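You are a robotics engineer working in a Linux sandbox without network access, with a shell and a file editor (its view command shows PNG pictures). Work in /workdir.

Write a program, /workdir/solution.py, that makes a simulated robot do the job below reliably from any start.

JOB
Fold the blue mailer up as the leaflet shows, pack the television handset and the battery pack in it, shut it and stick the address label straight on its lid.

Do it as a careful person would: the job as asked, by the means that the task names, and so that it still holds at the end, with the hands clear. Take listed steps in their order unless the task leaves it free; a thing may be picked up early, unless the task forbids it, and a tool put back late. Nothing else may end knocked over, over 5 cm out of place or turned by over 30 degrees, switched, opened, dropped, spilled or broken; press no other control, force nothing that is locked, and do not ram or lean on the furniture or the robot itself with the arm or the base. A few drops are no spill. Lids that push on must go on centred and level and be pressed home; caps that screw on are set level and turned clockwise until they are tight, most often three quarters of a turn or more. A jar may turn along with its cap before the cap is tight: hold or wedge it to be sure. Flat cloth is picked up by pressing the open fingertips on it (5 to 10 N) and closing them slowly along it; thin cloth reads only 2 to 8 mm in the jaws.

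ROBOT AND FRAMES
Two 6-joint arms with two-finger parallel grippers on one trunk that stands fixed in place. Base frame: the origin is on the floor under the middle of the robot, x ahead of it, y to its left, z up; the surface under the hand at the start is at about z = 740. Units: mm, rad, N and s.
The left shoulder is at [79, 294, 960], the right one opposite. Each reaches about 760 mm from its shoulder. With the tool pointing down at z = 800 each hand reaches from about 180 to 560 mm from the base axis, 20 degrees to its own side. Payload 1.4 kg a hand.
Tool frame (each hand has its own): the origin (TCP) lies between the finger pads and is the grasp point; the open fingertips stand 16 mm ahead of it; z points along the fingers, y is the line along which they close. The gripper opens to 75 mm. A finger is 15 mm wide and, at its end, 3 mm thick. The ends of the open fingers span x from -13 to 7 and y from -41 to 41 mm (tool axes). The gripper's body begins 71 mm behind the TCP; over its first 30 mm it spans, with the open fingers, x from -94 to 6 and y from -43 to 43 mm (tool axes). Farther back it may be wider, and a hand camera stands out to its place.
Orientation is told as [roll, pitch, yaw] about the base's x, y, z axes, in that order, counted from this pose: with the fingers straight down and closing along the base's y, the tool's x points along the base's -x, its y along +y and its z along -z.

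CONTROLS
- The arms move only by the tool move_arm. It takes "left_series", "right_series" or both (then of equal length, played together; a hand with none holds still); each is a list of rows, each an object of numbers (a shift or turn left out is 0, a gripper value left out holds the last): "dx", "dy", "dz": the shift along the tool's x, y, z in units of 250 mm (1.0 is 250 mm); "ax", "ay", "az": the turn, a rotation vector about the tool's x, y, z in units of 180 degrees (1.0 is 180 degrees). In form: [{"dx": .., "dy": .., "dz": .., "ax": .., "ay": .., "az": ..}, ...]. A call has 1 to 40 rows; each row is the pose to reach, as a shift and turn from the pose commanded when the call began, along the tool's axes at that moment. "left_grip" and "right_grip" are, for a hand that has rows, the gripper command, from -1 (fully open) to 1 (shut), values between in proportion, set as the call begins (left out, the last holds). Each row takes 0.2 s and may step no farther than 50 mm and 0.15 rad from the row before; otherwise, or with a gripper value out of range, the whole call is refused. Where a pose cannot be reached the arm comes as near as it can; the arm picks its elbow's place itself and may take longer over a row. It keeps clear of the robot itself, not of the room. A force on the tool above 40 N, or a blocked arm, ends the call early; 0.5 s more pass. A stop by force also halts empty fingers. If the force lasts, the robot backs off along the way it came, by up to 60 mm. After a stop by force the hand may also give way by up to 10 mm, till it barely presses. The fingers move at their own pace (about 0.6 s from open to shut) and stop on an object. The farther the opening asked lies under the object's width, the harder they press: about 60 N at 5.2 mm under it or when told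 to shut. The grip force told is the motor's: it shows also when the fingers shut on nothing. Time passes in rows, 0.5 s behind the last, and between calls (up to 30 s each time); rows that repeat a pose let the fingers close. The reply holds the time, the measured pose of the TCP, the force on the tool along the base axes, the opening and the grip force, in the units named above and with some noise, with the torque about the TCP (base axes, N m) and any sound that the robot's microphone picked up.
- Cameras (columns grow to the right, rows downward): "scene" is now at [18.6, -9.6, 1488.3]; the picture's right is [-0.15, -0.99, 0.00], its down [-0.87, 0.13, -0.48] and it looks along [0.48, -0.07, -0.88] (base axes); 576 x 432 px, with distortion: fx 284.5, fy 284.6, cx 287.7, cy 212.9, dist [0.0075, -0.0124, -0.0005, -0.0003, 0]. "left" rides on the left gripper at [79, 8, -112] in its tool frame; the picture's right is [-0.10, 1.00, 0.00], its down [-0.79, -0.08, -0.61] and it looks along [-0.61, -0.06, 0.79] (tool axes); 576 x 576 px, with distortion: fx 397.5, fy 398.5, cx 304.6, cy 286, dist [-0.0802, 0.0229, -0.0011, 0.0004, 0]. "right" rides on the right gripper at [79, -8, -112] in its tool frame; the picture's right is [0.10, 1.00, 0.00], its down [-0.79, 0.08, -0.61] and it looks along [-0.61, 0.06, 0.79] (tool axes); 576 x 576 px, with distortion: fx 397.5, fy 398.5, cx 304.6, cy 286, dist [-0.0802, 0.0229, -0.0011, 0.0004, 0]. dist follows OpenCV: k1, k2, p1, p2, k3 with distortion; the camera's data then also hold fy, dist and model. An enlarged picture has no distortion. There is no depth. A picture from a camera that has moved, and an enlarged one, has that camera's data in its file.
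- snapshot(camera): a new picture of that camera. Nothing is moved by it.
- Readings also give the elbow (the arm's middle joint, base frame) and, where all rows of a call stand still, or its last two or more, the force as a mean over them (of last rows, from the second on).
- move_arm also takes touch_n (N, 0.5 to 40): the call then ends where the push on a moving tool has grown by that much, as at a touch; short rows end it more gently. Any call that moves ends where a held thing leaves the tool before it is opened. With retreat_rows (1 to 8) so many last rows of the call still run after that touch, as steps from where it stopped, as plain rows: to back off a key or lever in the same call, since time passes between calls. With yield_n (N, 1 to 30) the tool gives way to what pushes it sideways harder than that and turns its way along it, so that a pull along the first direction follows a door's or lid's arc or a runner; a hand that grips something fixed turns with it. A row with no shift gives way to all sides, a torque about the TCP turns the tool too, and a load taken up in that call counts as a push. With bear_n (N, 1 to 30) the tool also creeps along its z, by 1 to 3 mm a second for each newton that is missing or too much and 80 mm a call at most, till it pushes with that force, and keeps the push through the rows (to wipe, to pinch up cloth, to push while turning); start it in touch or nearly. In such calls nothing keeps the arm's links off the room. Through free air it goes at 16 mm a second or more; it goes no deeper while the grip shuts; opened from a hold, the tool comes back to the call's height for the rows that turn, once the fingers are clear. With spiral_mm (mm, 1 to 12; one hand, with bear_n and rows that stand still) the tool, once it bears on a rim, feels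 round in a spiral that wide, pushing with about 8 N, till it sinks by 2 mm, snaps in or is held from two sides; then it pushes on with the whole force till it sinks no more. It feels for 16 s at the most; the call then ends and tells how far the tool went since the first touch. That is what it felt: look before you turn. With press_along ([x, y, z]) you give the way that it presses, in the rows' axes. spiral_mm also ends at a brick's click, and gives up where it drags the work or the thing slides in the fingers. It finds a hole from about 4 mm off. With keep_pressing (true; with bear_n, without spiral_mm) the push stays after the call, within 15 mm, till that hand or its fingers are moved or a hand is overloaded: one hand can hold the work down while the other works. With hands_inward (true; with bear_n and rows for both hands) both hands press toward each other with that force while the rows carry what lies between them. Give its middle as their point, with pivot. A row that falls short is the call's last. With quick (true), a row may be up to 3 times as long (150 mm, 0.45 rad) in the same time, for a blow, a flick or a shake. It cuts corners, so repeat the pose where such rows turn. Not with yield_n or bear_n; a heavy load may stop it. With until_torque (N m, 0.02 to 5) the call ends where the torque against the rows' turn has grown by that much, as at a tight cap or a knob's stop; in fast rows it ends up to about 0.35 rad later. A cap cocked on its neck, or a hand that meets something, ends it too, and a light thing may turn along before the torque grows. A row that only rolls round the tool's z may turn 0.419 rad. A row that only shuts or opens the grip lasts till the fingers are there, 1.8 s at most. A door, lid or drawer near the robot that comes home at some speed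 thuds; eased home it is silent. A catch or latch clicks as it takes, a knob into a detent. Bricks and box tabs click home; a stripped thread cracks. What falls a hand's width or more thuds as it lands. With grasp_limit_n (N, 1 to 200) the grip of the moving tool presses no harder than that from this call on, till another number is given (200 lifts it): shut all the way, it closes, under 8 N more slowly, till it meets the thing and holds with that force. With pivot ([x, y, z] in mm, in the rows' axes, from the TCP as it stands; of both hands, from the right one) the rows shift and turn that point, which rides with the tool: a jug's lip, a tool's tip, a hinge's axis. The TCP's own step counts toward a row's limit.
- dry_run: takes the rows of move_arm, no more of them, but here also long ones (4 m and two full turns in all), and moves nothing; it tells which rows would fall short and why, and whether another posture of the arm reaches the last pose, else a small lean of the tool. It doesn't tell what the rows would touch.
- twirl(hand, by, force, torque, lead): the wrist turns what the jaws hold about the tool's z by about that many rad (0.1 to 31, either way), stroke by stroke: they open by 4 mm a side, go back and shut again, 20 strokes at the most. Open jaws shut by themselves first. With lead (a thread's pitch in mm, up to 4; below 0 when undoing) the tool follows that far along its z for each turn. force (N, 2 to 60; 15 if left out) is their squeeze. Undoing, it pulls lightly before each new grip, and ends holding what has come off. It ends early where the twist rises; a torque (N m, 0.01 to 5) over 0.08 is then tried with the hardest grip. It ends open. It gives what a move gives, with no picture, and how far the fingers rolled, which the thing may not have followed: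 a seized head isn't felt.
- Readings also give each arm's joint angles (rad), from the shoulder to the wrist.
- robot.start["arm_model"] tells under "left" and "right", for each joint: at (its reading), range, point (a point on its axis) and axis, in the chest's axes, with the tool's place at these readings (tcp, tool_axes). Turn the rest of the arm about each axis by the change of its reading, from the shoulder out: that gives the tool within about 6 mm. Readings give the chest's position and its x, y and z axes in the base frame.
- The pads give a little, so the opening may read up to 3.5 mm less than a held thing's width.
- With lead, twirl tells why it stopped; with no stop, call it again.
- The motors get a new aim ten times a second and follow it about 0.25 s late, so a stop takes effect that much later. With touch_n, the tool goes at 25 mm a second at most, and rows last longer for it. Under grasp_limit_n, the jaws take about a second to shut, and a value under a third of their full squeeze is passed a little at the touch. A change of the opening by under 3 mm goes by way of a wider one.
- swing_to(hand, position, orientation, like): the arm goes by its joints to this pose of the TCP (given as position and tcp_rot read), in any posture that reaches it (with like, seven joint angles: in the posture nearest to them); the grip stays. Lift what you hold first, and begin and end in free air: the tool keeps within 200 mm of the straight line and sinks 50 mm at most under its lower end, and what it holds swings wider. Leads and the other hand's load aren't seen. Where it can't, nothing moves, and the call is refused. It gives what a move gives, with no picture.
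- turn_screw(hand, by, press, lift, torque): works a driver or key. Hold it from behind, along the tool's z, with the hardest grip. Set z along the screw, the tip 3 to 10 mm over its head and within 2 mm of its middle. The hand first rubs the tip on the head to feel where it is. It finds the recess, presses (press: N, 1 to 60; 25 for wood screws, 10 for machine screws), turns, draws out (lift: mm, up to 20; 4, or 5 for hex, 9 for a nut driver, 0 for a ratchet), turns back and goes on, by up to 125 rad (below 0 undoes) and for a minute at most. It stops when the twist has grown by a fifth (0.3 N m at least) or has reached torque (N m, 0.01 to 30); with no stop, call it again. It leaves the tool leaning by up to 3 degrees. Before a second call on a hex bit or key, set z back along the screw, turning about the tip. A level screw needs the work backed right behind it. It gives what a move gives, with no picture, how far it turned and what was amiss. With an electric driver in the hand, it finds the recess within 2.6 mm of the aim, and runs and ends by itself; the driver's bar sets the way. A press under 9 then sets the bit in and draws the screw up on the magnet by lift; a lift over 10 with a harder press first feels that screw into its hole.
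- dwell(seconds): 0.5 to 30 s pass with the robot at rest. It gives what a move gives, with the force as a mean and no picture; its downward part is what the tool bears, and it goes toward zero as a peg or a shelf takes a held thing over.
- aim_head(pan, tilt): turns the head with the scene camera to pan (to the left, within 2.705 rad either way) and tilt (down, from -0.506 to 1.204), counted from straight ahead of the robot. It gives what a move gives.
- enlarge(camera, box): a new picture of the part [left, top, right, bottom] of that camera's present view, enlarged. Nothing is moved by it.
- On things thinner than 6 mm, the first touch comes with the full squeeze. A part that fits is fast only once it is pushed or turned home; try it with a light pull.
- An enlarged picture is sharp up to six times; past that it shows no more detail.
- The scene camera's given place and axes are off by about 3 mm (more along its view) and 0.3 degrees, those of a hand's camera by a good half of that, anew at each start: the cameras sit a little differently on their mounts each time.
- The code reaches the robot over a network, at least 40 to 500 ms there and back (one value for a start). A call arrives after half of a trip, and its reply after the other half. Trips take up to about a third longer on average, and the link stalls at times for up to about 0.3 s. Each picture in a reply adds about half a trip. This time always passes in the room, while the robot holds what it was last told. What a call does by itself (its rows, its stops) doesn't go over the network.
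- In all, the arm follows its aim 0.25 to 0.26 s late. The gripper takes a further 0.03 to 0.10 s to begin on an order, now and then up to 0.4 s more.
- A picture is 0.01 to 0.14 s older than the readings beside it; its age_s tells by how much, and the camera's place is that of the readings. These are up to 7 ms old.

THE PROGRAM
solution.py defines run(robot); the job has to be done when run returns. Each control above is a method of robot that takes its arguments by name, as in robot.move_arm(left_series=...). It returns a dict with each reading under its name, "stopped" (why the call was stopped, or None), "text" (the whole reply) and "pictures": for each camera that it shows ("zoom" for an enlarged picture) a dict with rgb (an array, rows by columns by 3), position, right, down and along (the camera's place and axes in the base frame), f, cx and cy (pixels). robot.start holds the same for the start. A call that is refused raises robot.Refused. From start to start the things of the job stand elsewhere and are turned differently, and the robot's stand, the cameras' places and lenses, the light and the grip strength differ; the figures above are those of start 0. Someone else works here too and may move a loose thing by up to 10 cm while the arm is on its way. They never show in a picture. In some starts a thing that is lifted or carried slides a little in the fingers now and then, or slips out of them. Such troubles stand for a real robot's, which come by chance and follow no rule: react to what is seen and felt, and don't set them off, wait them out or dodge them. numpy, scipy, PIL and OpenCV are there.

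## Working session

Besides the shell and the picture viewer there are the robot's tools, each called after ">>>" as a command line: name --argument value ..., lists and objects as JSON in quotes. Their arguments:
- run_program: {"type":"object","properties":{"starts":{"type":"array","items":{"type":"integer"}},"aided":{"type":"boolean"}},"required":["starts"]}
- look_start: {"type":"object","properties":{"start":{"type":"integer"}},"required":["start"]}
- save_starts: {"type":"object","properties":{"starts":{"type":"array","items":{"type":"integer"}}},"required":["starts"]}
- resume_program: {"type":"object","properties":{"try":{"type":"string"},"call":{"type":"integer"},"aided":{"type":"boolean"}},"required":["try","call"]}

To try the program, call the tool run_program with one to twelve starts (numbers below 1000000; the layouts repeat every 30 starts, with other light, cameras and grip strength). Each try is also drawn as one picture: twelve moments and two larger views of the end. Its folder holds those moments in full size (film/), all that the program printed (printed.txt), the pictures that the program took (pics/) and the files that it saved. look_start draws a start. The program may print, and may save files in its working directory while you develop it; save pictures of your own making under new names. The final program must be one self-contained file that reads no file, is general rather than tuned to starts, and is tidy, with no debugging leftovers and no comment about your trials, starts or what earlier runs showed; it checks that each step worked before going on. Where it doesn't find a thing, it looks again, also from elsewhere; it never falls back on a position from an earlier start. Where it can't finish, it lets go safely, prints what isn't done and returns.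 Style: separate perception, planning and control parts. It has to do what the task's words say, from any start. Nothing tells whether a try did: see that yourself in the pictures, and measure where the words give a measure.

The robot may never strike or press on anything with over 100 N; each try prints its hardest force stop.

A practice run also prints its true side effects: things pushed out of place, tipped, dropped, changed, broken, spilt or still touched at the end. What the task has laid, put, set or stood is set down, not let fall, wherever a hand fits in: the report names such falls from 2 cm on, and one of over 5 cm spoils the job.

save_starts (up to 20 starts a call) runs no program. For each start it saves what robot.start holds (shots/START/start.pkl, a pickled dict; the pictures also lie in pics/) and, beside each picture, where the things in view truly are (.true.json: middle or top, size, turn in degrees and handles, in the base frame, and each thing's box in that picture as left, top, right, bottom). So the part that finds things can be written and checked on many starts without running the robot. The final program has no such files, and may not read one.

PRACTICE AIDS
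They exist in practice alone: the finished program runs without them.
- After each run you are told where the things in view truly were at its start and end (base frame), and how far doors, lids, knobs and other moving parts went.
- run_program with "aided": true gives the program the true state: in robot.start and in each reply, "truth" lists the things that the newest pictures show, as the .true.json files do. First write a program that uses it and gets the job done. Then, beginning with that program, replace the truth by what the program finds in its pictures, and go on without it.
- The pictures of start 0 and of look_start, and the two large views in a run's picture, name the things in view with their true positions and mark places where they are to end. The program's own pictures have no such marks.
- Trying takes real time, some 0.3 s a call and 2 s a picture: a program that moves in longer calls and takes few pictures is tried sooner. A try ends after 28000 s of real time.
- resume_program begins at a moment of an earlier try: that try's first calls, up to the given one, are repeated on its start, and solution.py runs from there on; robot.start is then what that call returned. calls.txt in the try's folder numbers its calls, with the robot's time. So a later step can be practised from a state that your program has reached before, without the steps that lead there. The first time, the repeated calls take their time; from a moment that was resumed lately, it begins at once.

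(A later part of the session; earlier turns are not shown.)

```bash
cd /workdir; wc -l src/*.py dev/*.py; ls runs | tail -15
```

```text
   205 src/a_geometry.py
   263 src/b_perception.py
   147 src/b_things.py
   455 src/c_planning.py
   259 src/d_control.py
   150 src/e_job.py
   215 src/f_walls.py
   198 src/g_pack.py
    52 src/h_label.py
   142 src/i_run.py
    12 dev/a1.py
    39 dev/a2.py
    29 dev/a3.py
    20 dev/a4.py
    13 dev/a5.py
    34 dev/aided.py
    25 dev/blank.py
     8 dev/build.py
    56 dev/clear.py
    92 dev/ctl.py
   113 dev/dev.py
    19 dev/e1.py
    44 dev/e10.py
    32 dev/e11.py
    23 dev/e12.py
    17 dev/e2.py
    20 dev/e3.py
    26 dev/e4.py
    27 dev/e5.py
    25 dev/e6.py
    24 dev/e7.py
    22 dev/e8.py
    23 dev/e9.py
    23 dev/fit_hull.py
    50 dev/fit_hull2.py
    51 dev/h.py
    25 dev/kin.py
     7 dev/ld.py
    88 dev/lib.py
    23 dev/oracle.py
    11 dev/r1.py
    11 dev/r10.py
    25 dev/r11.py
    26 dev/r12.py
     4 dev/r13.py
    17 dev/r14.py
    12 dev/r2.py
    15 dev/r3.py
    25 dev/r4.py
    11 dev/r5.py
    21 dev/r6.py
    23 dev/r7.py
     6 dev/r8.py
    14 dev/r9.py
    15 dev/sheet.py
   173 dev/sim.py
     8 dev/sub.py
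    19 dev/util.py
     6 dev/zs.py
  3538 total
079_start19
080_start19
081_start13
081_start18
081_start4
082_start13
082_start18
082_start4
082_start7
083_start11
083_start17
083_start18
083_start2
083_start4
083_start7
```

```bash
cd /workdir; cat src/f_walls.py
```

```text
    # ---- sliding the blank ----

    def slide(self, path, points):
        """Press both hands on the card and take it through the places of a path."""
        tracks = {}
        for side, point in points.items():
            spots = [place.world(point) for place in path]
            drags = [10 * TABLE_FRICTION * step / max(np.linalg.norm(step), 15)
                     for step in np.diff(spots, axis=0)]
            tracks[side] = [Way(spot, dragging(side, spot), drag - 10 * UP)
                            for spot, drag in zip(spots, [np.zeros(3)] + drags)]
        self.reach({side: track[0].moved(UP * 14) for side, track in tracks.items()},
                   dict.fromkeys(SIDES, 0))
        self.bear({side: track[0] for side, track in tracks.items()}, 10)
        self.go({side: [replace(track[0], force=track[1].force)] + track[1:] for side, track in tracks.items()},
                step=15)
        for _ in range(4):
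            lags = {side: (track[-1].point - self.hands[side].point()) * (1, 1, 0)
                    for side, track in tracks.items()}
            if max(map(np.linalg.norm, lags.values())) < 5:
                break
            self.go({side: [self.hands[side].way.moved(lag, self.hands[side].way.force, 2)]
                     for side, lag in lags.items()})
        self.lift_off(SIDES)

    def square_up(self, goal):
        """Slide and turn the flat blank to the place where it is folded."""
        for _ in range(8):
            self.find_blank()
            place = self.mailer.place
            if place.distance(goal) < 12 and abs(wrap(place.yaw - goal.yaw)) < 4:
                return
            path = route(place, goal, *hindrances(self.eyes.scene()))
            beyond = [abs(p.yaw - place.yaw) > 52 for p in path] + [True]
            path = path[:beyond.index(True)]
            self.slide(path, drag_points(path))
        raise Setback("the blank does not follow the hands")

    # ---- the back wall ----

    def open_wing(self):
        holder = self.mailer.way((-70, 170, CARD), tool(-V, 22, unit(V + U)))
        self.pry(RIGHT, ("wing", RIGHT), (138.5, 177), turn(V, -4) @ tool(-V, 6, V), holder, 54)
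        self.go({RIGHT: [self.hands[RIGHT].way.moved(self.mailer.place.axes @ vec(34, 0, -15))]}, step=12)
        self.mailer.angles["wing", RIGHT] = rest_after(54)
        self.lift_off(SIDES)

    def grip_wing(self, holder):
        """Hold the base down with the left hand and take the right wing in the other."""
        mailer, gap = self.mailer, 42
        grip = on_wing(mailer, mailer.angles["back"], mailer.angles["lid"], 0)
        if mailer.angles["back"] < 15:
            lower = TIP - vec(0, gap / 2 + 3, 0)
            ways = [replace(grip, point=mailer.place.world(point), at=lower)
                    for point in ((160, 155, 45), (156, 178, 12), (152, 178, 3), (118, 178, 3))]
        else:
            ways = [grip.moved(-back * grip.axes @ UP) for back in (48, 0)]
        self.reach({LEFT: holder.moved(UP * 14), RIGHT: ways[0]}, {RIGHT: gap, LEFT: 0})
        self.bear({LEFT: holder}, 16)
        self.go({RIGHT: ways[1:]}, step=10)
        self.go({RIGHT: [grip.moved(rows=5)]}, {RIGHT: 0})

    def release_wing(self, wall, lid):
        """Let the creases spring back to about the given angles, and draw the fingers off."""
        free = on_wing(self.mailer, wall, lid, 0)
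        self.go({RIGHT: [free]}, step=15)
        self.go({}, {RIGHT: 30})
        self.go({RIGHT: [free.moved(-50 * free.axes @ UP)]})
        self.lift_off(SIDES)

    def raise_lid(self):
        """Fold the back wall far enough for the lid to stay off the table."""
        mailer = self.mailer
        self.grip_wing(mailer.way((15, -22, CARD), tool(-U, 14, heading(30))))
        self.go({RIGHT: [on_wing(mailer, wall, min(80 - wall, 0))
                        for wall in between(mailer.angles["back"], 96)]}, step=15)
        self.body.wait(3)
        self.go({RIGHT: [on_wing(mailer, 75, 0, 0.5)]}, step=15)
        self.release_wing(49, -2)

    def fold_back_wall(self):
        """Take the wall over by the lid's wing; the lid stays upright and so bends back."""
        mailer = self.mailer
        rest, lid = mailer.angles["back"], mailer.angles["lid"]
        self.grip_wing(mailer.way((15, -32, CARD), tool(-U, 22, heading(50))))
        self.go({LEFT: [self.hands[LEFT].way.moved(force=mailer.place.axes @ V * 3 - UP * 18)],
                 RIGHT: [on_wing(mailer, wall, np.interp(wall, (80, WALL_STOP), (lid, -62)))
                        for wall in between(rest, WALL_STOP + 7)]}, step=15)
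        self.crease(RIGHT)
        self.go({RIGHT: [on_wing(mailer, 112, -48, 0.4)]}, step=15)
        self.release_wing(86, -33)

    def shift_to(self, goal):
        """Slide the blank, whose side walls still lie flat, a short way."""
        place = self.mailer.place
        goal = replace(goal, yaw=place.yaw + wrap(goal.yaw - place.yaw))
        self.slide([place, goal], {side: vec(128 * side, -12, CARD) for side in SIDES})

    # ---- the front wall and the ears ----

    def prop_front_wall(self):
        """Tip the blank up by its lid and let its front edge down on the left fingers."""
        mailer = self.mailer
        prop = mailer.way((FRONT_EDGE[0] + 9, FRONT_EDGE[1] + 10, 2), at_front_wall(0))
        self.reach({RIGHT: tipping(mailer, -10), LEFT: prop.moved(mailer.place.axes @ vec(0, -26, 12))},
                   dict.fromkeys(SIDES, 0))
        self.go({RIGHT: [tipping(mailer, angle) for angle in between(-10, 25, 4)]})
        DEV.get("hook", lambda *_: 0)("tipped")  # DEV
        self.go({LEFT: [prop.moved(UP * 5, rows=5), prop.moved(force=-3 * UP, rows=4)]})
        self.go({RIGHT: [tipping(mailer, angle) for angle in between(25, -8, 5)]})
        DEV.get("hook", lambda *_: 0)("let down")  # DEV
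        mailer.place = replace(mailer.place, x=mailer.place.x + 4)

    def fold_front_wall(self):
        mailer, ahead = self.mailer, self.mailer.place.axes @ V
        first = max(mailer.angles["front"], 16)
        flat = mailer.angles["front"] < 12
        if flat:
            self.prop_front_wall()
        else:
            self.reach({LEFT: behind_front_wall(mailer, first, 0).moved(-14 * ahead)}, {LEFT: 0})
        holder = mailer.way((10, 8, CARD), tool(heading(-14), 27, -U), -20 * UP)
        self.reach({RIGHT: holder.moved(UP * 30)}, {RIGHT: 0})
        left = self.hands[LEFT].way
        self.go({RIGHT: [holder.moved(UP * 14), holder.moved(UP * 4, -UP * 2, 5), replace(holder, rows=8)],
                 LEFT: [left, left, left.moved(force=flat * (4 * ahead - 3 * UP))]})
        DEV.get("hook", lambda *_: 0)("propped")  # DEV
        ways = [behind_front_wall(mailer, angle) for angle in (first, *between(first, WALL_STOP, 6))]
        ways[0].rows = 6
        self.go({LEFT: ways, RIGHT: [resisting(holder, way) for way in ways]}, step=15)
        DEV.get("hook", lambda *_: 0)("over")  # DEV
        self.crease(LEFT)
        self.go({LEFT: [behind_front_wall(mailer, *way) for way in ((112, 0.4), (80, 0), (60, 0))]},
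                step=15)
        self.lift_off(SIDES, 70)

    def fold_ears(self, side, walls):
        mailer = self.mailer
        holder = mailer.way((-140 * side, -12, CARD), tool(-side * U - 0.4 * V, 22, side * U))
        self.reach({-side: holder.moved(UP * 14), side: watching(mailer.place, side)}, dict.fromkeys(SIDES, 0))
        self.bear({-side: holder}, 14)
        for wall in walls:
            rest = mailer.angles[wall + " ear", side]
            self.twist_ear(side, wall, self.nudge_back_ear(side) if wall == "back" and rest < 28 else rest)
        self.lift_off([-side], 70)

    def nudge_back_ear(self, side):
        """Push a back ear out from under the wing; tell the angle at which it will rest."""
        mailer, top = self.mailer, 92
        rest, outward = mailer.angles["back ear", side], mailer.place.axes @ U * side
        start = behind_ear(mailer, side, rest, 0, 13)
        self.reach({side: start.moved(40 * outward)})
        self.go({side: [start] + [behind_ear(mailer, side, a) for a in between(rest, top)]}, step=12)
        self.go({side: [self.hands[side].way.moved(force=self.hands[side].way.force, rows=4),
                        behind_ear(mailer, side, 60, 0), behind_ear(mailer, side, 40, 0).moved(35 * outward)]})
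        self.lift_off([side], 70)
        return rest_after(top) - 4

    def twist_ear(self, side, wall, rest):
        """Take an ear in the fingers and turn it far enough for it to rest square to its wall."""
        mailer, first = self.mailer, max(rest, 14)
        grip = on_ear(mailer, wall, side, first)
        astride = replace(grip, point=on_ear(mailer, wall, side, rest).point)
        self.reach({side: astride.moved(-48 * astride.axes @ UP)}, {side: 34})
        self.go({side: [astride]}, step=15)
        self.go({side: [grip.moved(rows=5)]}, {side: 0}, grasp_limit_n=25)
        self.go({side: [on_ear(mailer, wall, side, angle) for angle in between(first, 150)]})
        self.body.wait(10)
        self.go({side: [on_ear(mailer, wall, side, angle) for angle in between(150, 90)]})
        self.go({}, {side: 18}, grasp_limit_n=200)
        self.lift_off([side], 55)

    # ---- the side walls ----

    def roll_side_wall(self, side):
        mailer, holder = self.mailer, holding(self.mailer, -side)
        inner, edge, upright = ("inner", side), vec(side * 224.5, 0), at_side_wall(side, 4, -4)
        u, _, w = np.abs(folded(mailer.angles, inner, (*edge, 0)))
        creased = mailer.angles["outer", side] > 35 and mailer.angles["top", side] + mailer.angles[inner] > 50
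        strokes = (STRADDLE, *TUCK) if creased else (WEDGE, LIFT, *TUCK)
        if w < 13:
            self.pry(side, inner, edge, upright, holder, 54)
        else:
            first = rolling(mailer, side, strokes[0])[0].moved()
            if u > 185 and not creased:
                first = mailer.way((side * (u + 12), 0, np.clip(w - 12, 4, 50)), upright)
            self.reach({side: first, -side: holder.moved(UP * 14)}, {side: strokes[0][0], -side: 0})
            self.bear({-side: holder})
        for stroke in strokes:
            DEV["chunk"] = DEV.get("roll chunk", 40)  # DEV
            self.body.insist({side: rolling(mailer, side, stroke)}, {side: stroke[0]}, step=10)
            if stroke is WEDGE and u > 185 and self.hands[side].push() @ mailer.place.axes @ U * side > -0.8:
                raise Setback("a side wall slipped off the finger")
        locked = self.lock_tabs(side)
        self.lift_off([side], 100)
        self.lift_off([-side], 80)
        if not locked:
            raise Setback("a side wall's tabs did not click home")
        self.locked.add(side)

    def lock_tabs(self, side):
        """Pinch the wall and stroke it downward till both of its tabs have clicked."""
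        mailer, move, clicks = self.mailer, self.body.insist, self.body.clicks
        for grip in (15, 15, 21):
            move({side: [pinching(mailer, side, 24, 2, 3)]}, {side: 10.5})
            move({side: [pinching(mailer, side, 24, 4, 6)]}, {side: 0}, grasp_limit_n=grip)
            rolled = self.hands[side].gap > 2.5 * CARD
            if rolled:
                move({side: [pinching(mailer, side, height, grip - 1) for height in (20, 12, 5)]})
                move({side: [pinching(mailer, side, 7, 0, 3)]})
            move({}, {side: 22}, grasp_limit_n=200)
            if self.body.clicks >= clicks + 2 or not rolled:
                break
        return self.body.clicks >= clicks + 2
```

```bash
cd /workdir; cat /tmp/roll6.py; echo ------; cat /tmp/roll5.py | head -60; echo -----; cat /tmp/roll.py | head -70
```

```text
exec(open('/tmp/roll5.py').read().rsplit('\ndef one',1)[0])
LIFT = (0, ((150, 28, 40, -1.5, 1.5), (132, 44, 37, -2, 1), (108, 54, 37, -2.5, 0), (103, 72, 42, -2, 1), (94, 84, 50, -2, 0.5)))
def iron(m,side,u,w,lean,out,down,rows=3):
    return m.way((side*u,0,w),at_side_wall(side,10,lean),(side*out,0,-down),TIP+vec(0,-side*7.5,-26),rows)
def one(c,rec=False):
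    NEAR_.clear(); side=c[0]; sim,j=start(*c); m=j.mailer; o=f'{c}:'+ang(sim,side); go=j.body.insist; sim.rec=rec; sim.contacts(); holder=j.hands[-side].way
    try:
        for W in (rolling(m,side,(0,((80,82,62,-2.5,-1),(69,73,74,-2.5,-2)))),[iron(m,side,95,66,82,-3.5,4)],[iron(m,side,94,64,82,-4.5,12),iron(m,side,94,63,80,-6,23,6)]):
            go({side:W,-side:[resisting(holder,w) for w in W]},step=10); o+=ang(sim,side)
        W=[iron(m,side,96,68,80,-2,2),iron(m,side,125,85,65,0,0)]; go({side:W,-side:[holder]},step=15); o+=' free'+ang(sim,side)
        for st in(REGAIN,*TUCK): go({side:rolling(m,side,st)},{side:st[0]},step=12); o+=ang(sim,side)
    except Setback as e: o+=str(e)
    p=sim.place(); o+=f' tilt {p[1]:.0f}'; C=[x for x in sim.contacts().split() if any(k in x for k in('front:','back:','lid','wing','left','right','table')) or not x[2]=='f']
    o+=f' box {p[0].x:.0f} {p[0].y:.0f} {p[0].yaw:.0f} {NEAR_} '+' '.join(C)[:120]
    return (o,sim) if rec else o
REGAIN=(62,((140,112,45,0,0),(134,74,40,0,0),(92,80,40,-1,0),(54,80,38,-2.5,0)))
TUCK = ((56, ((50, 66, 25, -2, -2),)),)+TUCK[1:]
CASES=((1,.85,0,0),(1,1.3,0,0),(-1,1.3,3,3),(1,1.3,-3,-3,398),(-1,1.3,3,-3,422),(1,1.4,-3,3,422),(-1,1,3,4,398),(-1,1,-3,-4))
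if __name__=='__main__':
  with Pool(2) as P: print('\n'.join(P.map(one,CASES)))
------
exec(open('/tmp/roll.py').read().rsplit('\nif __name__',1)[0])
from multiprocessing import Pool
NEAR_={}
def log(*a):
    if str(a[0]).strip()=='NEAR':
        for k,v in a[1].items(): NEAR_[k]=min(NEAR_.get(k,99),v[0])
def ang(sim,s): A=sim.angles(); return ' '+'/'.join(f"{A[k,s]:.0f}" for k in('outer','top','inner'))
LIFT = (0, ((150, 28, 40, -1.5, 1.5), (132, 44, 35, -2, 1), (106, 54, 28, -2.5, 0), (102, 70, 25, -2, 1), (96, 80, 25, -2, 0.5)))
STRADDLE=(50,((76,78,30,-1.5,-1.5),(62,68,40,-2.5,-2)))
BEND=(28,((80,62,48,-3,-3),(80,54,48,-3,-7),(80,52,48,-3,-10)))
def on_ridge(m,side,press): return rolling(m,side,(14,((90,62,50,-4.5-press/10,-press),)))[0]
def tucking(m,side,u,w,out,down):
    ax=at_side_wall(-side,18,42); return m.way((side*u,-8,w),ax,(side*out,0,-down),leading(ax,side*U),3)
def start(side,top,du,dw,x=410,mu=.58,F=80):
    A=state(F=F)
    if side==LEFT: A.update({('outer',RIGHT):90,('top',RIGHT):90,('inner',RIGHT):90})
    sim,j=setup(A,du*side,dw,place=(x,70,-90),top=top,mu=(mu,.5,.4)); m=j.mailer
    weak=top>1.1; sim.set_angles({('outer',side):0,('top',side):3 if weak else 14,('inner',side):18 if weak else 4}); sim.run(.2,None)
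    holder=holding(m,-side).moved(force=-15*UP); j.reach({side:m.way((240*side,0,6),at_side_wall(side,4,43)),-side:holder.moved(UP*14)},{1:0,-1:0}); j.bear({-side:holder})
    for st in[(0,((200,6,43,0,0),(175,14,43,-2.5,0),(161,12,43,-3,0))),LIFT]: j.body.insist({side:rolling(m,side,st)},{side:st[0]},step=10)
    sim.clicked={RIGHT} if side==LEFT else set(); j.body.clicks=0; sim.heard=0
    return sim,j
def one(c,rec=False):
    NEAR_.clear(); side=c[0]; sim,j=start(*c); m=j.mailer; o=f'{c}:'+ang(sim,side); go=j.body.insist; sim.rec=rec; sim.contacts()
    try:
        for st in(STRADDLE,BEND): go({side:rolling(m,side,st)},{side:st[0]},step=10); o+=ang(sim,side)
        j.lift_off([-side],30)
        W=j.hands[side].way
        go({-side:[tucking(m,side,10,62,0,0),tucking(m,side,42,44,0,0)]},step=15)
        go({-side:[tucking(m,side,56,28,1.5,1.5),tucking(m,side,70,17,2.5,1)],side:[W.moved(force=m.place.axes@(-4*side,0,-10))]},step=10); o+=' h'+ang(sim,side)
        go({side:[on_ridge(m,side,8)],-side:[tucking(m,side,76,14,3,1)]},{side:14}); o+=ang(sim,side)
        go({side:[on_ridge(m,side,8),on_ridge(m,side,8)],-side:[tucking(m,side,84,12,4.5,1),tucking(m,side,91,12,7,1)]}); o+=ang(sim,side)
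        go({side:[on_ridge(m,side,p) for p in(12,18)]}); o+=ang(sim,side)
    except Setback as e: o+=str(e)
    p=sim.place(); o+=f' tilt {p[1]:.0f}'; C=[x for x in sim.contacts().split() if any(k in x for k in('front:','back:','lid','wing','left','right','table')) or not x[2]=='f']
    o+=f' clicks {j.body.clicks} box {p[0].x:.0f} {p[0].y:.0f} {p[0].yaw:.0f} {NEAR_} '+' '.join(C)[:120]
    return (o,sim) if rec else o
CASES=((1,.85,0,0),(1,1.3,0,0),(-1,1.3,3,3),(1,1.3,-3,-3,398),(-1,1.3,3,-3,422),(1,1.3,-3,3,422),(-1,1,3,4,398),(-1,1,-3,-4))
if __name__=='__main__':
  with Pool(2) as P: print('\n'.join(P.map(one,CASES)))
-----
import sys
exec(open('/workdir/dev/h.py').read())
def state(F=80,B=81,**more):
    A={'front':F,'back':B,'lid':-32,('wing',RIGHT):19}
    for s in SIDES: A['front ear',s]=A['back ear',s]=89
    return A
def setup(A,du=0,dw=0,place=(410,70,-90),mu=(.52,.5,.4),top=1.0,inner=1.0):
    sim=Sim(Place(*place),mu=mu)
    for s in SIDES: sim.hl[sim.keys.index(('top',s))]*=top; sim.hl[sim.keys.index(('inner',s))]*=inner
    j=Job(sim); j.park(gaps={1:0,-1:0}); sim.set_angles(A); sim.run(.5,None); j.look(); j.mailer.place.y-=du; DEV['place']=true_place()
    for h in j.hands.values(): h.arm.points=h.arm.points-UP*dw; h.arm.tcp=h.arm.tcp-UP*dw
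    if dw:
        rd=Hand.read
        for h in j.hands.values():
            def read(reply,h=h): rd(h,{**reply,h.name+'_position':reply[h.name+'_position']-UP*dw})
            h.read=read; h.read(sim.reply()); h.told=h.told._replace(tcp=h.told.tcp-UP*dw)
    return sim,j
if __name__=='__main__':
    for top in(1.0,1.3):
        t=time.time(); sim,j=setup(state(),top=top); sim.rec=True
        try: j.roll_side_wall(RIGHT)
        except Setback as e: print(e)
        print(time.time()-t)
```

```bash
cd /workdir; cat src/c_planning.py
```

```text
# ======================================================================================
# Planning: where the fingers go to fold, pack and label
# ======================================================================================

TIP = vec(1, 0, 16)         # the end of the shut fingers in the tool's frame
OPEN = 75.0
SHOULDER = vec(79, 294)     # the left one
TABLE_FRICTION = 0.45
CREASE_GIVES = 15.0         # the angle from which a fresh crease keeps some of its fold
CREASE_MOMENT = 1.1         # N mm for each mm of a crease, once it gives
FRONT_EDGE = vec(-26, -114.5)
FLAT_PLACE = Place(300, 70, -90)    # where the flat blank is clear of the trunk and the leaflet
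WORK_PLACE = Place(415, 70, -90)    # where the mailer is folded once its lid is off the table
WING_PLACES = {RIGHT: Place(400, 50, -92), LEFT: Place(400, -30, -88)}   # where a hand can turn a wing
LID_PLACES = {RIGHT: Place(400, 70, -122), LEFT: Place(400, -50, -58)}   # where it can straddle the lid
SHUT_PLACE = Place(390, 10, -92)
WING_FOLD = 110.0           # how far a wing is turned before it is pressed flat
FLAP_FOLD = 116.0           # how far the tuck flap is creased
FLAT_GAP = 12.0             # the opening at which a wing is squeezed onto the lid
TUCK_GAP = 56.0             # the opening at which the fingers straddle the flap's crease
WALL_STOP = 139.0           # how far a wall folds before its ears meet the card


@dataclass
class Way:
    """A pose of the tool, told by where its point `at` is, and the push it exerts there."""
    point: np.ndarray
    axes: np.ndarray
    force: np.ndarray = field(default_factory=lambda: np.zeros(3))
    at: np.ndarray = field(default_factory=TIP.copy)
    rows: int = 1

    @property
    def tcp(self):
        return self.point - self.axes @ self.at

    def moved(self, shift=0.0, force=(0, 0, 0), rows=1):
        return Way(self.point + shift, self.axes, vec(*force), self.at, rows)

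    def toward(self, other, share):
        point = self.tcp + self.axes @ other.at
        return Way(point + (other.point - point) * share,
                   self.axes @ rotation(rotvec(self.axes.T @ other.axes) * share),
                   self.force + (other.force - self.force) * share, other.at)


def tool(camera, lean=0.0, toward=None):
    """Tool axes with the camera on the given side and the fingers leaning `toward`."""
    camera = unit(camera)
    axes = np.column_stack([camera, np.cross(-UP, camera), -UP])
    return turn(unit(np.cross(-UP, camera if toward is None else toward)), lean) @ axes


def leading(axes, direction):
    """The point of the shut fingers' end that is foremost in a direction."""
    x, y, _ = direction @ axes
    return TIP + vec(7 * np.tanh(6 * x), 3 * np.tanh(6 * y), 0)


def crease_length(name):
    panel = PANELS[name]
    on_hinge = np.abs((panel.outline - panel.hinge) @ np.cross(panel.axis, UP)) < 0.5
    return np.ptp(panel.outline[on_hinge] @ panel.axis)


def lever_of(name, point):
    """How far a point (u, v) of a panel is from the panel's crease."""
    panel = PANELS[name]
    return abs((vec(*point, 0) - panel.hinge) @ np.cross(panel.axis, UP))


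def rest_after(angle):
    """The angle to which a crease springs back after a brief fold."""
    return 0.55 * (angle - CREASE_GIVES)


def crease_moment(name, angle, rest):
    """What a crease pushes back with (N mm): a spring up to its farthest fold, then it gives."""
    farthest = CREASE_GIVES + max(rest / 0.55, rest)
    share = np.clip((angle - rest) / (farthest - rest), 0, 1)
    return crease_length(name) * share * CREASE_MOMENT


@dataclass
class Mailer:
    place: Place
    angles: dict

    def way(self, point, axes, force=(0, 0, 0), at=TIP, rows=1):
        """A way given in the mailer's frame."""
        frame = self.place.axes
        return Way(self.place.world(point), frame @ axes, frame @ vec(*force), vec(*at), rows)

    def bent(self, changes):
        return Mailer(self.place, {**self.angles, **changes})

    def slope(self, name, edge):
        """How far a panel's free edge has risen from the table, as an angle."""
        rise = folded(self.angles, name, (*edge, 0))[2] / lever_of(name, edge)
        return np.degrees(np.arcsin(np.clip(rise, 0, 1)))

    def push(self, name, point, angle, axes, load=1.0, clear=0.0, at=None):
        """The fingers on the outside of a panel (`clear` mm off it), folding it to an angle."""
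        frame, shift = panel_frames({**self.angles, name: angle})[name]
        flat = vec(*point, -clear)
        force = load * crease_moment(name, angle, self.angles[name]) / lever_of(name, point)
        normal = frame @ UP
        return self.way(frame @ flat + shift, axes, normal * force,
                        leading(axes, normal) if at is None else at)

    def push_edge(self, name, edge, angle, axes, thrust, overlap=0.0, gap=0.0, load=1.0):
        """A finger's back on a panel's free edge, thrusting it toward its crease as it rises.

        The finger reaches `overlap` mm past the edge; once the panel leans away from the finger,
        it is the tip that pushes, on the panel's face.
        """
        frame = panel_frames({**self.angles, name: angle})[name][0]
        flat_inward = np.cross(PANELS[name].axis, UP)
        inward, normal = frame @ flat_inward, frame @ UP
        ahead = np.sign(flat_inward @ axes[:, 1])
        tip = leading(axes, flat_inward) + vec(0, ahead * gap / 2, 0)
        shaft = unit(vec(0, ahead * 0.19, -1))
        if normal @ axes @ shaft < 0:
            return self.push(name, edge + flat_inward[:2] * overlap, angle, axes, load, at=tip)
        way = self.push(name, edge, angle, axes, load, at=tip + shaft * overlap)
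        thrust *= min(normal @ axes @ shaft * 2, 1)
        return way.moved(force=way.force + self.place.axes @ inward * thrust)


def heading(degrees):
    return vec(cos(degrees), sin(degrees), 0)


def between(first, last, step=14.0):
    """Even steps after the first value, up to the last."""
    return np.linspace(first, last, int(np.ceil(abs(last - first) / step)) + 1)[1:]


def prying(mailer, name, edge, slope, axes):
    """A finger that raises a panel by its edge; an inner wall bends at three creases."""
    mailer, thrust = mailer.bent({name: 0.0}), np.interp(slope, (25, 54), (9.5, 3))
    if name[0] == "inner":
        outer = np.interp(slope, (20, 54), (0, 12))
        slope = (slope - outer) / 2
        mailer = mailer.bent({("outer", name[1]): outer, ("top", name[1]): slope})
    return mailer.push_edge(name, edge, slope, axes, thrust)


def holding(mailer, side):
    """A hand that holds the base down, leaning in over its own side wall."""
    u, lean = (38, 30) if mailer.angles["outer", side] > 60 else (45, 33)
    return mailer.way((u * side, 0, CARD), tool(side * U, lean, -side * U), -18 * UP)


def resisting(holder, way):
    """A holding hand that takes up its share of the other hand's push."""
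    return holder.moved(force=holder.force - 0.55 * way.force * (1, 1, 0))


def on_wing(mailer, wall, lid=0.0, load=1.0):
    """The right fingers shut on the right wing, holding the back wall and the lid at two angles."""
    wing = np.interp(wall, (0, 70), (48, 20))
    frame, shift = panel_frames({"back": wall, "lid": lid, ("wing", RIGHT): wing})["wing", RIGHT]
    axes = frame @ turn(UP, 8) @ tool(-V, 90, -U)
    tip = frame @ vec(109, 176, CARD / 2) + shift
    moment = crease_moment("back", wall, mailer.angles["back"]) + 1
    moment += np.interp(wall, (WALL_STOP - 10, WALL_STOP + 7), (0, 200))
    force = (moment + crease_moment("lid", -lid, -mailer.angles["lid"])) / 61
    line = folded({"back": wall}, "back", (tip[0], 54 + moment / force, CARD / 2))
    return mailer.way(line, axes, force * load * turn(U, wall) @ UP, TIP + (line - tip) @ axes)


def tipping(mailer, angle):
    """The right fingers on the lid, tipping the blank back about its back crease."""
    point = folded(mailer.angles, "lid", (35, 165, CARD))
    return mailer.way(V * 54 + turn(U, -angle) @ (point - V * 54), tool(U, 30, V))


def at_front_wall(angle):
    """The axes of the left hand at the front wall: it leans outward, and over as the wall folds."""
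    share = np.interp(angle, (55, 110), (0, 1))
    return turn(U, 29 + 10 * share) @ turn(V, -22) @ tool(heading(184 - 18 * share))


def behind_front_wall(mailer, angle, load=1.0):
    """The left fingers behind the front wall as it folds."""
    thrust, overlap = load * np.interp(angle, (45, 70), (5, 0)), np.interp(angle, (40, 80), (15, 20))
    return mailer.push_edge("front", FRONT_EDGE, angle, at_front_wall(angle), thrust, overlap, load=load)


def behind_ear(mailer, side, angle, load=1.0, clear=0.0):
    """The fingers under the lid's wing, pushing a back ear forward; its wall gives a little."""
    ear = ("back ear", side)
    wall = np.interp(angle - mailer.angles[ear], (0, 20), (mailer.angles["back"], 93))
    return mailer.bent({"back": wall}).push(ear, (side * 133, 76), angle, tool(-V, 58, -side * U), load, clear)


def on_ear(mailer, wall, side, angle):
    """The fingers shut on an ear from above, holding it at an angle and its wall near upright."""
    back, lean, upright = (1, 32, 88) if wall == "back" else (-1, 0, 85)
    stand = np.interp(angle, (20, 100), (mailer.angles[wall], upright))
    frame, shift = panel_frames({wall: stand, (wall + " ear", side): angle})[wall + " ear", side]
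    camera, ahead = side * back * U, -back * V
    axes = turn(UP, -side * back * lean) @ np.column_stack([camera, np.cross(ahead, camera), ahead])
    return mailer.way(frame @ vec(side * (127 - 2 * back), back * 83, CARD / 2) + shift, frame @ axes)


def at_side_wall(side, forward=4.0, inward=4.0):
    return turn(V, inward * side) @ tool(-V, forward, V)


# Strokes that roll a side wall: the opening, and for each way the inner fingertip's u and w,
# the hand's lean and the push's u and w.
WEDGE = (0, ((196, 54, 18, -3, 0), (188, 40, 38, -2.5, 0), (175, 21, 43, -2.5, 0), (161, 12, 43, -3, 0)))
LIFT = (0, ((150, 28, 40, -1.5, 1.5), (132, 44, 35, -2, 1), (103, 52, 28, -3, 0), (99, 73, 25, -2, 0)))
STRADDLE = (56, ((110, 105, 25, 0, 0), (96, 84, 25, 0, 0)))
TUCK = ((56, ((74, 74, 25, -1, -2), (50, 66, 25, -2, -2))), (50, ((52, 53, 10, -1, -3),)),
        (45, ((55, 40, 3, 0, -2),)), (34, ((66, 28, 0, 0, -2),)), (20, ((80, 25, 0, 0, -2),)))


def rolling(mailer, side, stroke):
    gap, ways = stroke
    return [mailer.way((side * u, 0, w), at_side_wall(side, np.interp(u, (111, 186), (13, 4)), lean),
                       (side * out, 0, up), TIP + vec(0, side * (gap / 2 + 1), 0), 3)
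            for u, w, lean, out, up in ways]


def pinching(mailer, side, height, push, rows=5):
    """The fingers on both faces of a rolled side wall, pushing down."""
    return mailer.way((95 * side, -4, height), at_side_wall(side, 13, 0), -push * UP, rows=rows)


# How a thing is packed: its widths across the axes that may be gripped, the fingers' pitch, the
# camera's heading in the mailer's frame, the v at which it is lowered and laid down, and its roll.
PACKING = {HANDSET: ({0: HANDSET.width}, 0, 180, 8, 25, 8),
           BATTERY: ({90: BATTERY.length}, 12, 270, -27, -20, 0)}
WIDTHS = {HANDSET: {0: HANDSET.width}, BATTERY: {0: BATTERY.width, 90: BATTERY.length}}
Grasp = namedtuple("Grasp", "camera pitch width")


def grasps(place, across, pitches):
    """Grasps of a lying thing, given its widths across some of its axes, least leaning first."""
    options = [Grasp((place.yaw + axis + half) % 360, pitch, width) for pitch in pitches
               for axis, width in across.items() for half in (0, 180)]
    return sorted(options, key=lambda g: 2 * g.pitch + 0.3 * abs(g.camera - 170) + g.width)


def on_thing(point, grasp, height=0.0):
    """The fingers astride a thing whose underside is at a point or some way above it."""
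    side = heading(grasp.camera)
    axes = tool(side, grasp.pitch, -side)
    lowest = TIP + vec(7, 0, 0)
    return Way(point + 6 * side + (3 + height) * UP, axes, at=lowest)


def carrying(points, grasp, camera):
    """Ways through points, with the camera going round by the robot's side to a new heading."""
    lengths = np.cumsum(np.linalg.norm(np.diff(points, axis=0)[:, :2], axis=1)) + 1
    lengths = np.r_[0, lengths] / lengths[-1]
    shares = np.unique(np.r_[lengths, 0.35, 0.7])
    return [on_thing(vec(*(np.interp(share, lengths, axis) for axis in np.transpose(points))),
                     grasp._replace(camera=grasp.camera + (camera - grasp.camera) * share))
            for share in shares]


def on_side_wall(mailer, side, height=40.0):
    """The fingers on both faces of a locked side wall, clear of the lid."""
    return mailer.way((95 * side, -8, height), at_side_wall(side, 32, 0))


def on_flap(mailer, angle, load=1.0):
    """The right fingers shut on the tuck flap from its side; the lid goes back as it folds."""
    rest = mailer.angles["lid"]
    lid = rest + load * np.interp(angle, (30, FLAP_FOLD), (0, 1)) * (27 - mailer.angles["back"] - rest)
    frame, shift = panel_frames({**mailer.angles, "lid": lid, "flap": angle})["flap"]
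    return mailer.way(frame @ vec(54, 238, CARD / 2) + shift, frame @ at_lid_edge(RIGHT, 32))


def at_lid_edge(side, skew):
    """Tool axes, in the flat blank's frame, of fingers that come at the lid from one side."""
    return turn(UP, skew * side) @ tool(-V, 90, -side * U)


def on_raised_wing(mailer, side, angle):
    """The fingers shut on a wing of the raised lid."""
    frame, shift = panel_frames({**mailer.angles, ("wing", side): angle})["wing", side]
    return mailer.way(frame @ vec(112 * side, 176, CARD / 2) + shift, frame @ at_lid_edge(side, 6))


def astride_lid(mailer, side, ahead, height, gap, push=0.0):
    """One finger behind the lid and the other over its inside, `ahead` mm past a wing's crease."""
    frame, shift = panel_frames(mailer.angles)["lid"]
    return mailer.way(frame @ vec((87 - ahead) * side, 165, height) + shift, frame @ at_lid_edge(side, 16),
                      -side * U * push, TIP + vec(0, side * gap / 2, 0), 2)


def on_lid(mailer, slope, point, load=1.0, clear=0.0):
    """The left fingers on the outside of the lid, which they bring over to a slope."""
    wall = np.interp(load * (slope - mailer.angles["back"] - mailer.angles["lid"]), (0, 20),
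                     (mailer.angles["back"], 91))
    axes = tool(-V, np.interp(slope, (60, 150), (70, 45)), U)
    return mailer.bent({"back": wall}).push("lid", point, slope - wall, axes, load, clear)


def on_wall_top(mailer, side, v):
    """A finger laid across a side wall's top, where it holds the tray down clear of the lid."""
    axes = turn(UP, -20 * side) @ tool(-V, 68, -side * U)
    return mailer.way((98 * side, v, 63), axes, -16 * UP, TIP + vec(0, -4.4 * side, -7.5))


def astride_flap(mailer, slope, angle, lever, load=1.0, press=0.0):
    """The right hand's front fingertip on the tuck flap and its other fingertip on the lid."""
    angles = {"back": 90, "lid": slope - 90, "flap": angle}
    frames = panel_frames(angles)
    front, corner = folded(angles, "flap", (22, 220 + lever, 0)), folded(angles, "lid", (22, 220, 0))
    along = -frames["lid"][0] @ V
    foot = corner + along * ((front - corner) @ along)
    back = foot + along * np.sqrt(TUCK_GAP ** 2 - np.sum((front - foot) ** 2))
    across = unit(front - back)
    force = frames["lid"][0] @ UP * press
    if load:
        force += frames["flap"][0] @ UP * load * crease_moment("flap", angle, mailer.angles["flap"]) / lever
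    return mailer.way((front + back) / 2, np.column_stack([U, across, np.cross(U, across)]), force)


LabelGrasp = namedtuple("LabelGrasp", "camera pitch skew")
LABEL_SPOT = vec(22, 0, 61)         # the label's middle on the shut lid, as the leaflet shows it
LABEL_FREE = 67.0                   # how much of the label stands out of the fingers


def label_grasps():
    """Grasps of the label's free end, each with a place for the box; the easiest come first."""
    places = (SHUT_PLACE, Place(395, -15, -75), Place(395, -25, -58), Place(395, -30, -42))
    options = [(LabelGrasp(camera, pitch, skew), place) for camera in SIDES for pitch in (42, 50, 58)
               for skew in (0, 18, -18, 34, -34) for place in places]
    return sorted(options, key=lambda o: o[0].pitch + 0.3 * abs(o[0].skew) + 0.15 * (o[1].yaw + 92))


def at_label(grasp, pitch):
    """Tool axes of fingers that slope down along the label, one above it and one below."""
    return tool(grasp.camera * U, 90 - pitch, V) @ turn(V, grasp.skew)


def on_label(label, grasp):
    """Ways to the label's free end: before it, astride it, lifting it, and shut on it."""
    frame, axes = Mailer(replace(label, yaw=label.yaw + 90), {}), at_label(grasp, grasp.pitch)
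    along = vec(0, cos(grasp.pitch), -sin(grasp.pitch))
    astride, bend = vec(0, -28, LABEL.top), vec(0, -15, LABEL.top)
    return [frame.way(point, axes) for point in (astride - 45 * along, astride, astride + 7 * UP, bend - 10 * along)]


def laying_label(mailer, grasp, slope):
    """The fingers with the label, whose far end stays on the lid as its slope lessens."""
    chord = LABEL_FREE - 1.5 * (1 - slope / 46)
    return mailer.way(LABEL_SPOT + vec(0, LABEL.length / 2 - chord * cos(slope), 3 + chord * sin(slope)),
                      at_label(grasp, 42))


def route(start, goal, hindrance, low, cell):
    """Places through which the flat blank slides to a goal over the least hindrance."""
    radius, yaws = int(310 / cell), goal.yaw + np.arange(0, 360, 10.0)
    padded = np.pad(hindrance.astype(np.float32), radius)
    x, y = (low[i] + cell * np.arange(hindrance.shape[i]) for i in range(2))
    rows, columns = (x > 245) & (x < 485), (y > -205) & (y < 155)
    toll = 1 + np.array([cv2.matchTemplate(padded, cv2.dilate(
        blank_mask(yaw, cell, radius), np.ones((3, 3))).astype(np.float32), cv2.TM_CCORR
    )[rows][:, columns] for yaw in yaws]).clip(0)
    nodes = np.stack(np.meshgrid(yaws, x[rows], y[columns], indexing="ij"), -1).reshape(-1, 3)
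    index = np.arange(toll.size).reshape(toll.shape)
    graph = sparse.csr_matrix((toll.size, toll.size))
    for step in list(np.ndindex(3, 3, 3))[:13]:
        step = np.array(step) - 1
        a, b = (grid[:, 1:-1, 1:-1].ravel() for grid in (index, np.roll(index, step, (0, 1, 2))))
        cost = np.linalg.norm(step * (2.5, 1, 1)) * (toll.ravel()[a] + toll.ravel()[b])
        graph += sparse.csr_matrix((cost, (a, b)), graph.shape)
    inner = index[:, 1:-1, 1:-1].ravel()
    first, last = (inner[(np.abs(wrap(nodes[inner, 0] - p.yaw))
                          + np.abs(nodes[inner, 1:] - (p.x, p.y)).sum(1)).argmin()]
                   for p in (start, goal))
    toward, path = dijkstra(graph, False, last, True)[1], [first]
    while path[-1] != last:
        path.append(toward[path[-1]])
    places = [start] + [Place(*nodes[i, [1, 2, 0]]) for i in path[2:-1:2]] + [goal]
    turns = np.unwrap([place.yaw for place in places], period=360)
    return [replace(place, yaw=yaw) for place, yaw in zip(places, turns)]


def dragging(side, spot):
    """The axes of a hand that presses on a spot, leaning so that friction does not wedge it down."""
    reach = np.linalg.norm(spot[:2] - SHOULDER * (1, -side))
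    lean = np.interp(reach, (400, 600), (-14, 22)) + np.interp(spot[0], (205, 245), (-10, 0))
    return turn(V, -lean) @ tool(-side * V, 14, side * V)


def drag_points(path):
    """Two points of the blank that stay side by side and within reach along a path."""
    middle = Place(max(p.x for p in path), path[0].y, (path[0].yaw + path[-1].yaw) / 2)
    nearer = np.clip(middle.x - 420, 0, 35)
    inside = cv2.erode(blank_mask(0, 1.0, 300), np.ones((27, 27)))
    points = {}
    for side in SIDES:
        trials = [middle.axes.T @ vec(-nearer, -y * side, CARD) for y in range(135, 60, -5)]
        points[side] = next((p for p in trials if inside[int(p[0]) + 300, int(p[1]) + 300]),
                            trials[-1])
    return points


def viewing(point, target):
    """A way at a point from which the hand's camera has the target in view."""
    away = (point - target) * (1, 1, 0) - vec(90, 0, 0)
    pitch = np.degrees(np.arctan2(np.linalg.norm(away), point[2] - target[2] + 128))
    return Way(point, tool(away, np.clip(pitch - 38, 0, 25), -unit(away)))


def first_stations(place):
    """Pairs of poses from which both hands see the blank, wherever it lies."""
    return [{side: viewing(vec(x, -y * side, TABLE + height), place.world(V * 60))
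             for side in SIDES} for x, y, height in ((390, 230, 130), (300, 130, 120), (250, 240, 190))]


def working_stations(place):
    """Pairs of poses like those of the folding, from which the hands see the blank."""
    mailer = Mailer(replace(WORK_PLACE, x=place.x + 65), {})

    def poses(side):
        out = side * U
        return [mailer.way((150 * side, 0, 110), tool(out - 0.2 * V, 10, -out)),
                mailer.way((130 * side, -20, 120), tool(-0.8 * out - 0.6 * V, 35)),
                mailer.way((100 * side, -60, 110), tool(-V, 40, -out)),
                mailer.way((110 * side, -90, 120), tool(0.5 * out - V, 20, V - 0.5 * out))]
    return [dict(zip(SIDES, pair)) for pair in zip(*map(poses, SIDES))]


def watching(place, side):
    """A pose beside the mailer from which the hand's camera sees all of it."""
    frame = Place(np.clip(place.x, 345, 430), np.clip(place.y, -60, 90), -90)
    return Mailer(frame, {}).way((230 * side, -40, 130), tool(-V, 50, -side * U))


def in_the_way(thing, place):
    """Whether a thing lies where the blank and the hands will need the table."""
    return any(x < 610 and y < 335 for x, y, _ in place.world(corners(thing)))


def free_spot(thing, others):
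    """Where a thing is laid aside: within easy reach, and clear of the other things."""
    def room(spot):
        gaps = [np.abs(place.world(corners(other) * share)[:, :2] - spot) - corners(thing)[0, :2]
                for other, place in others.items() for share in (0, 0.5, 1)]
        return min([45] + [gap.max(1).min() for gap in gaps])

    spots = [vec(x, y) for y in (378, 440) for x in (335, 385, 435, 475)]
    return max(spots if thing is HANDSET else spots[3::-1] + spots[4:], key=room)
```

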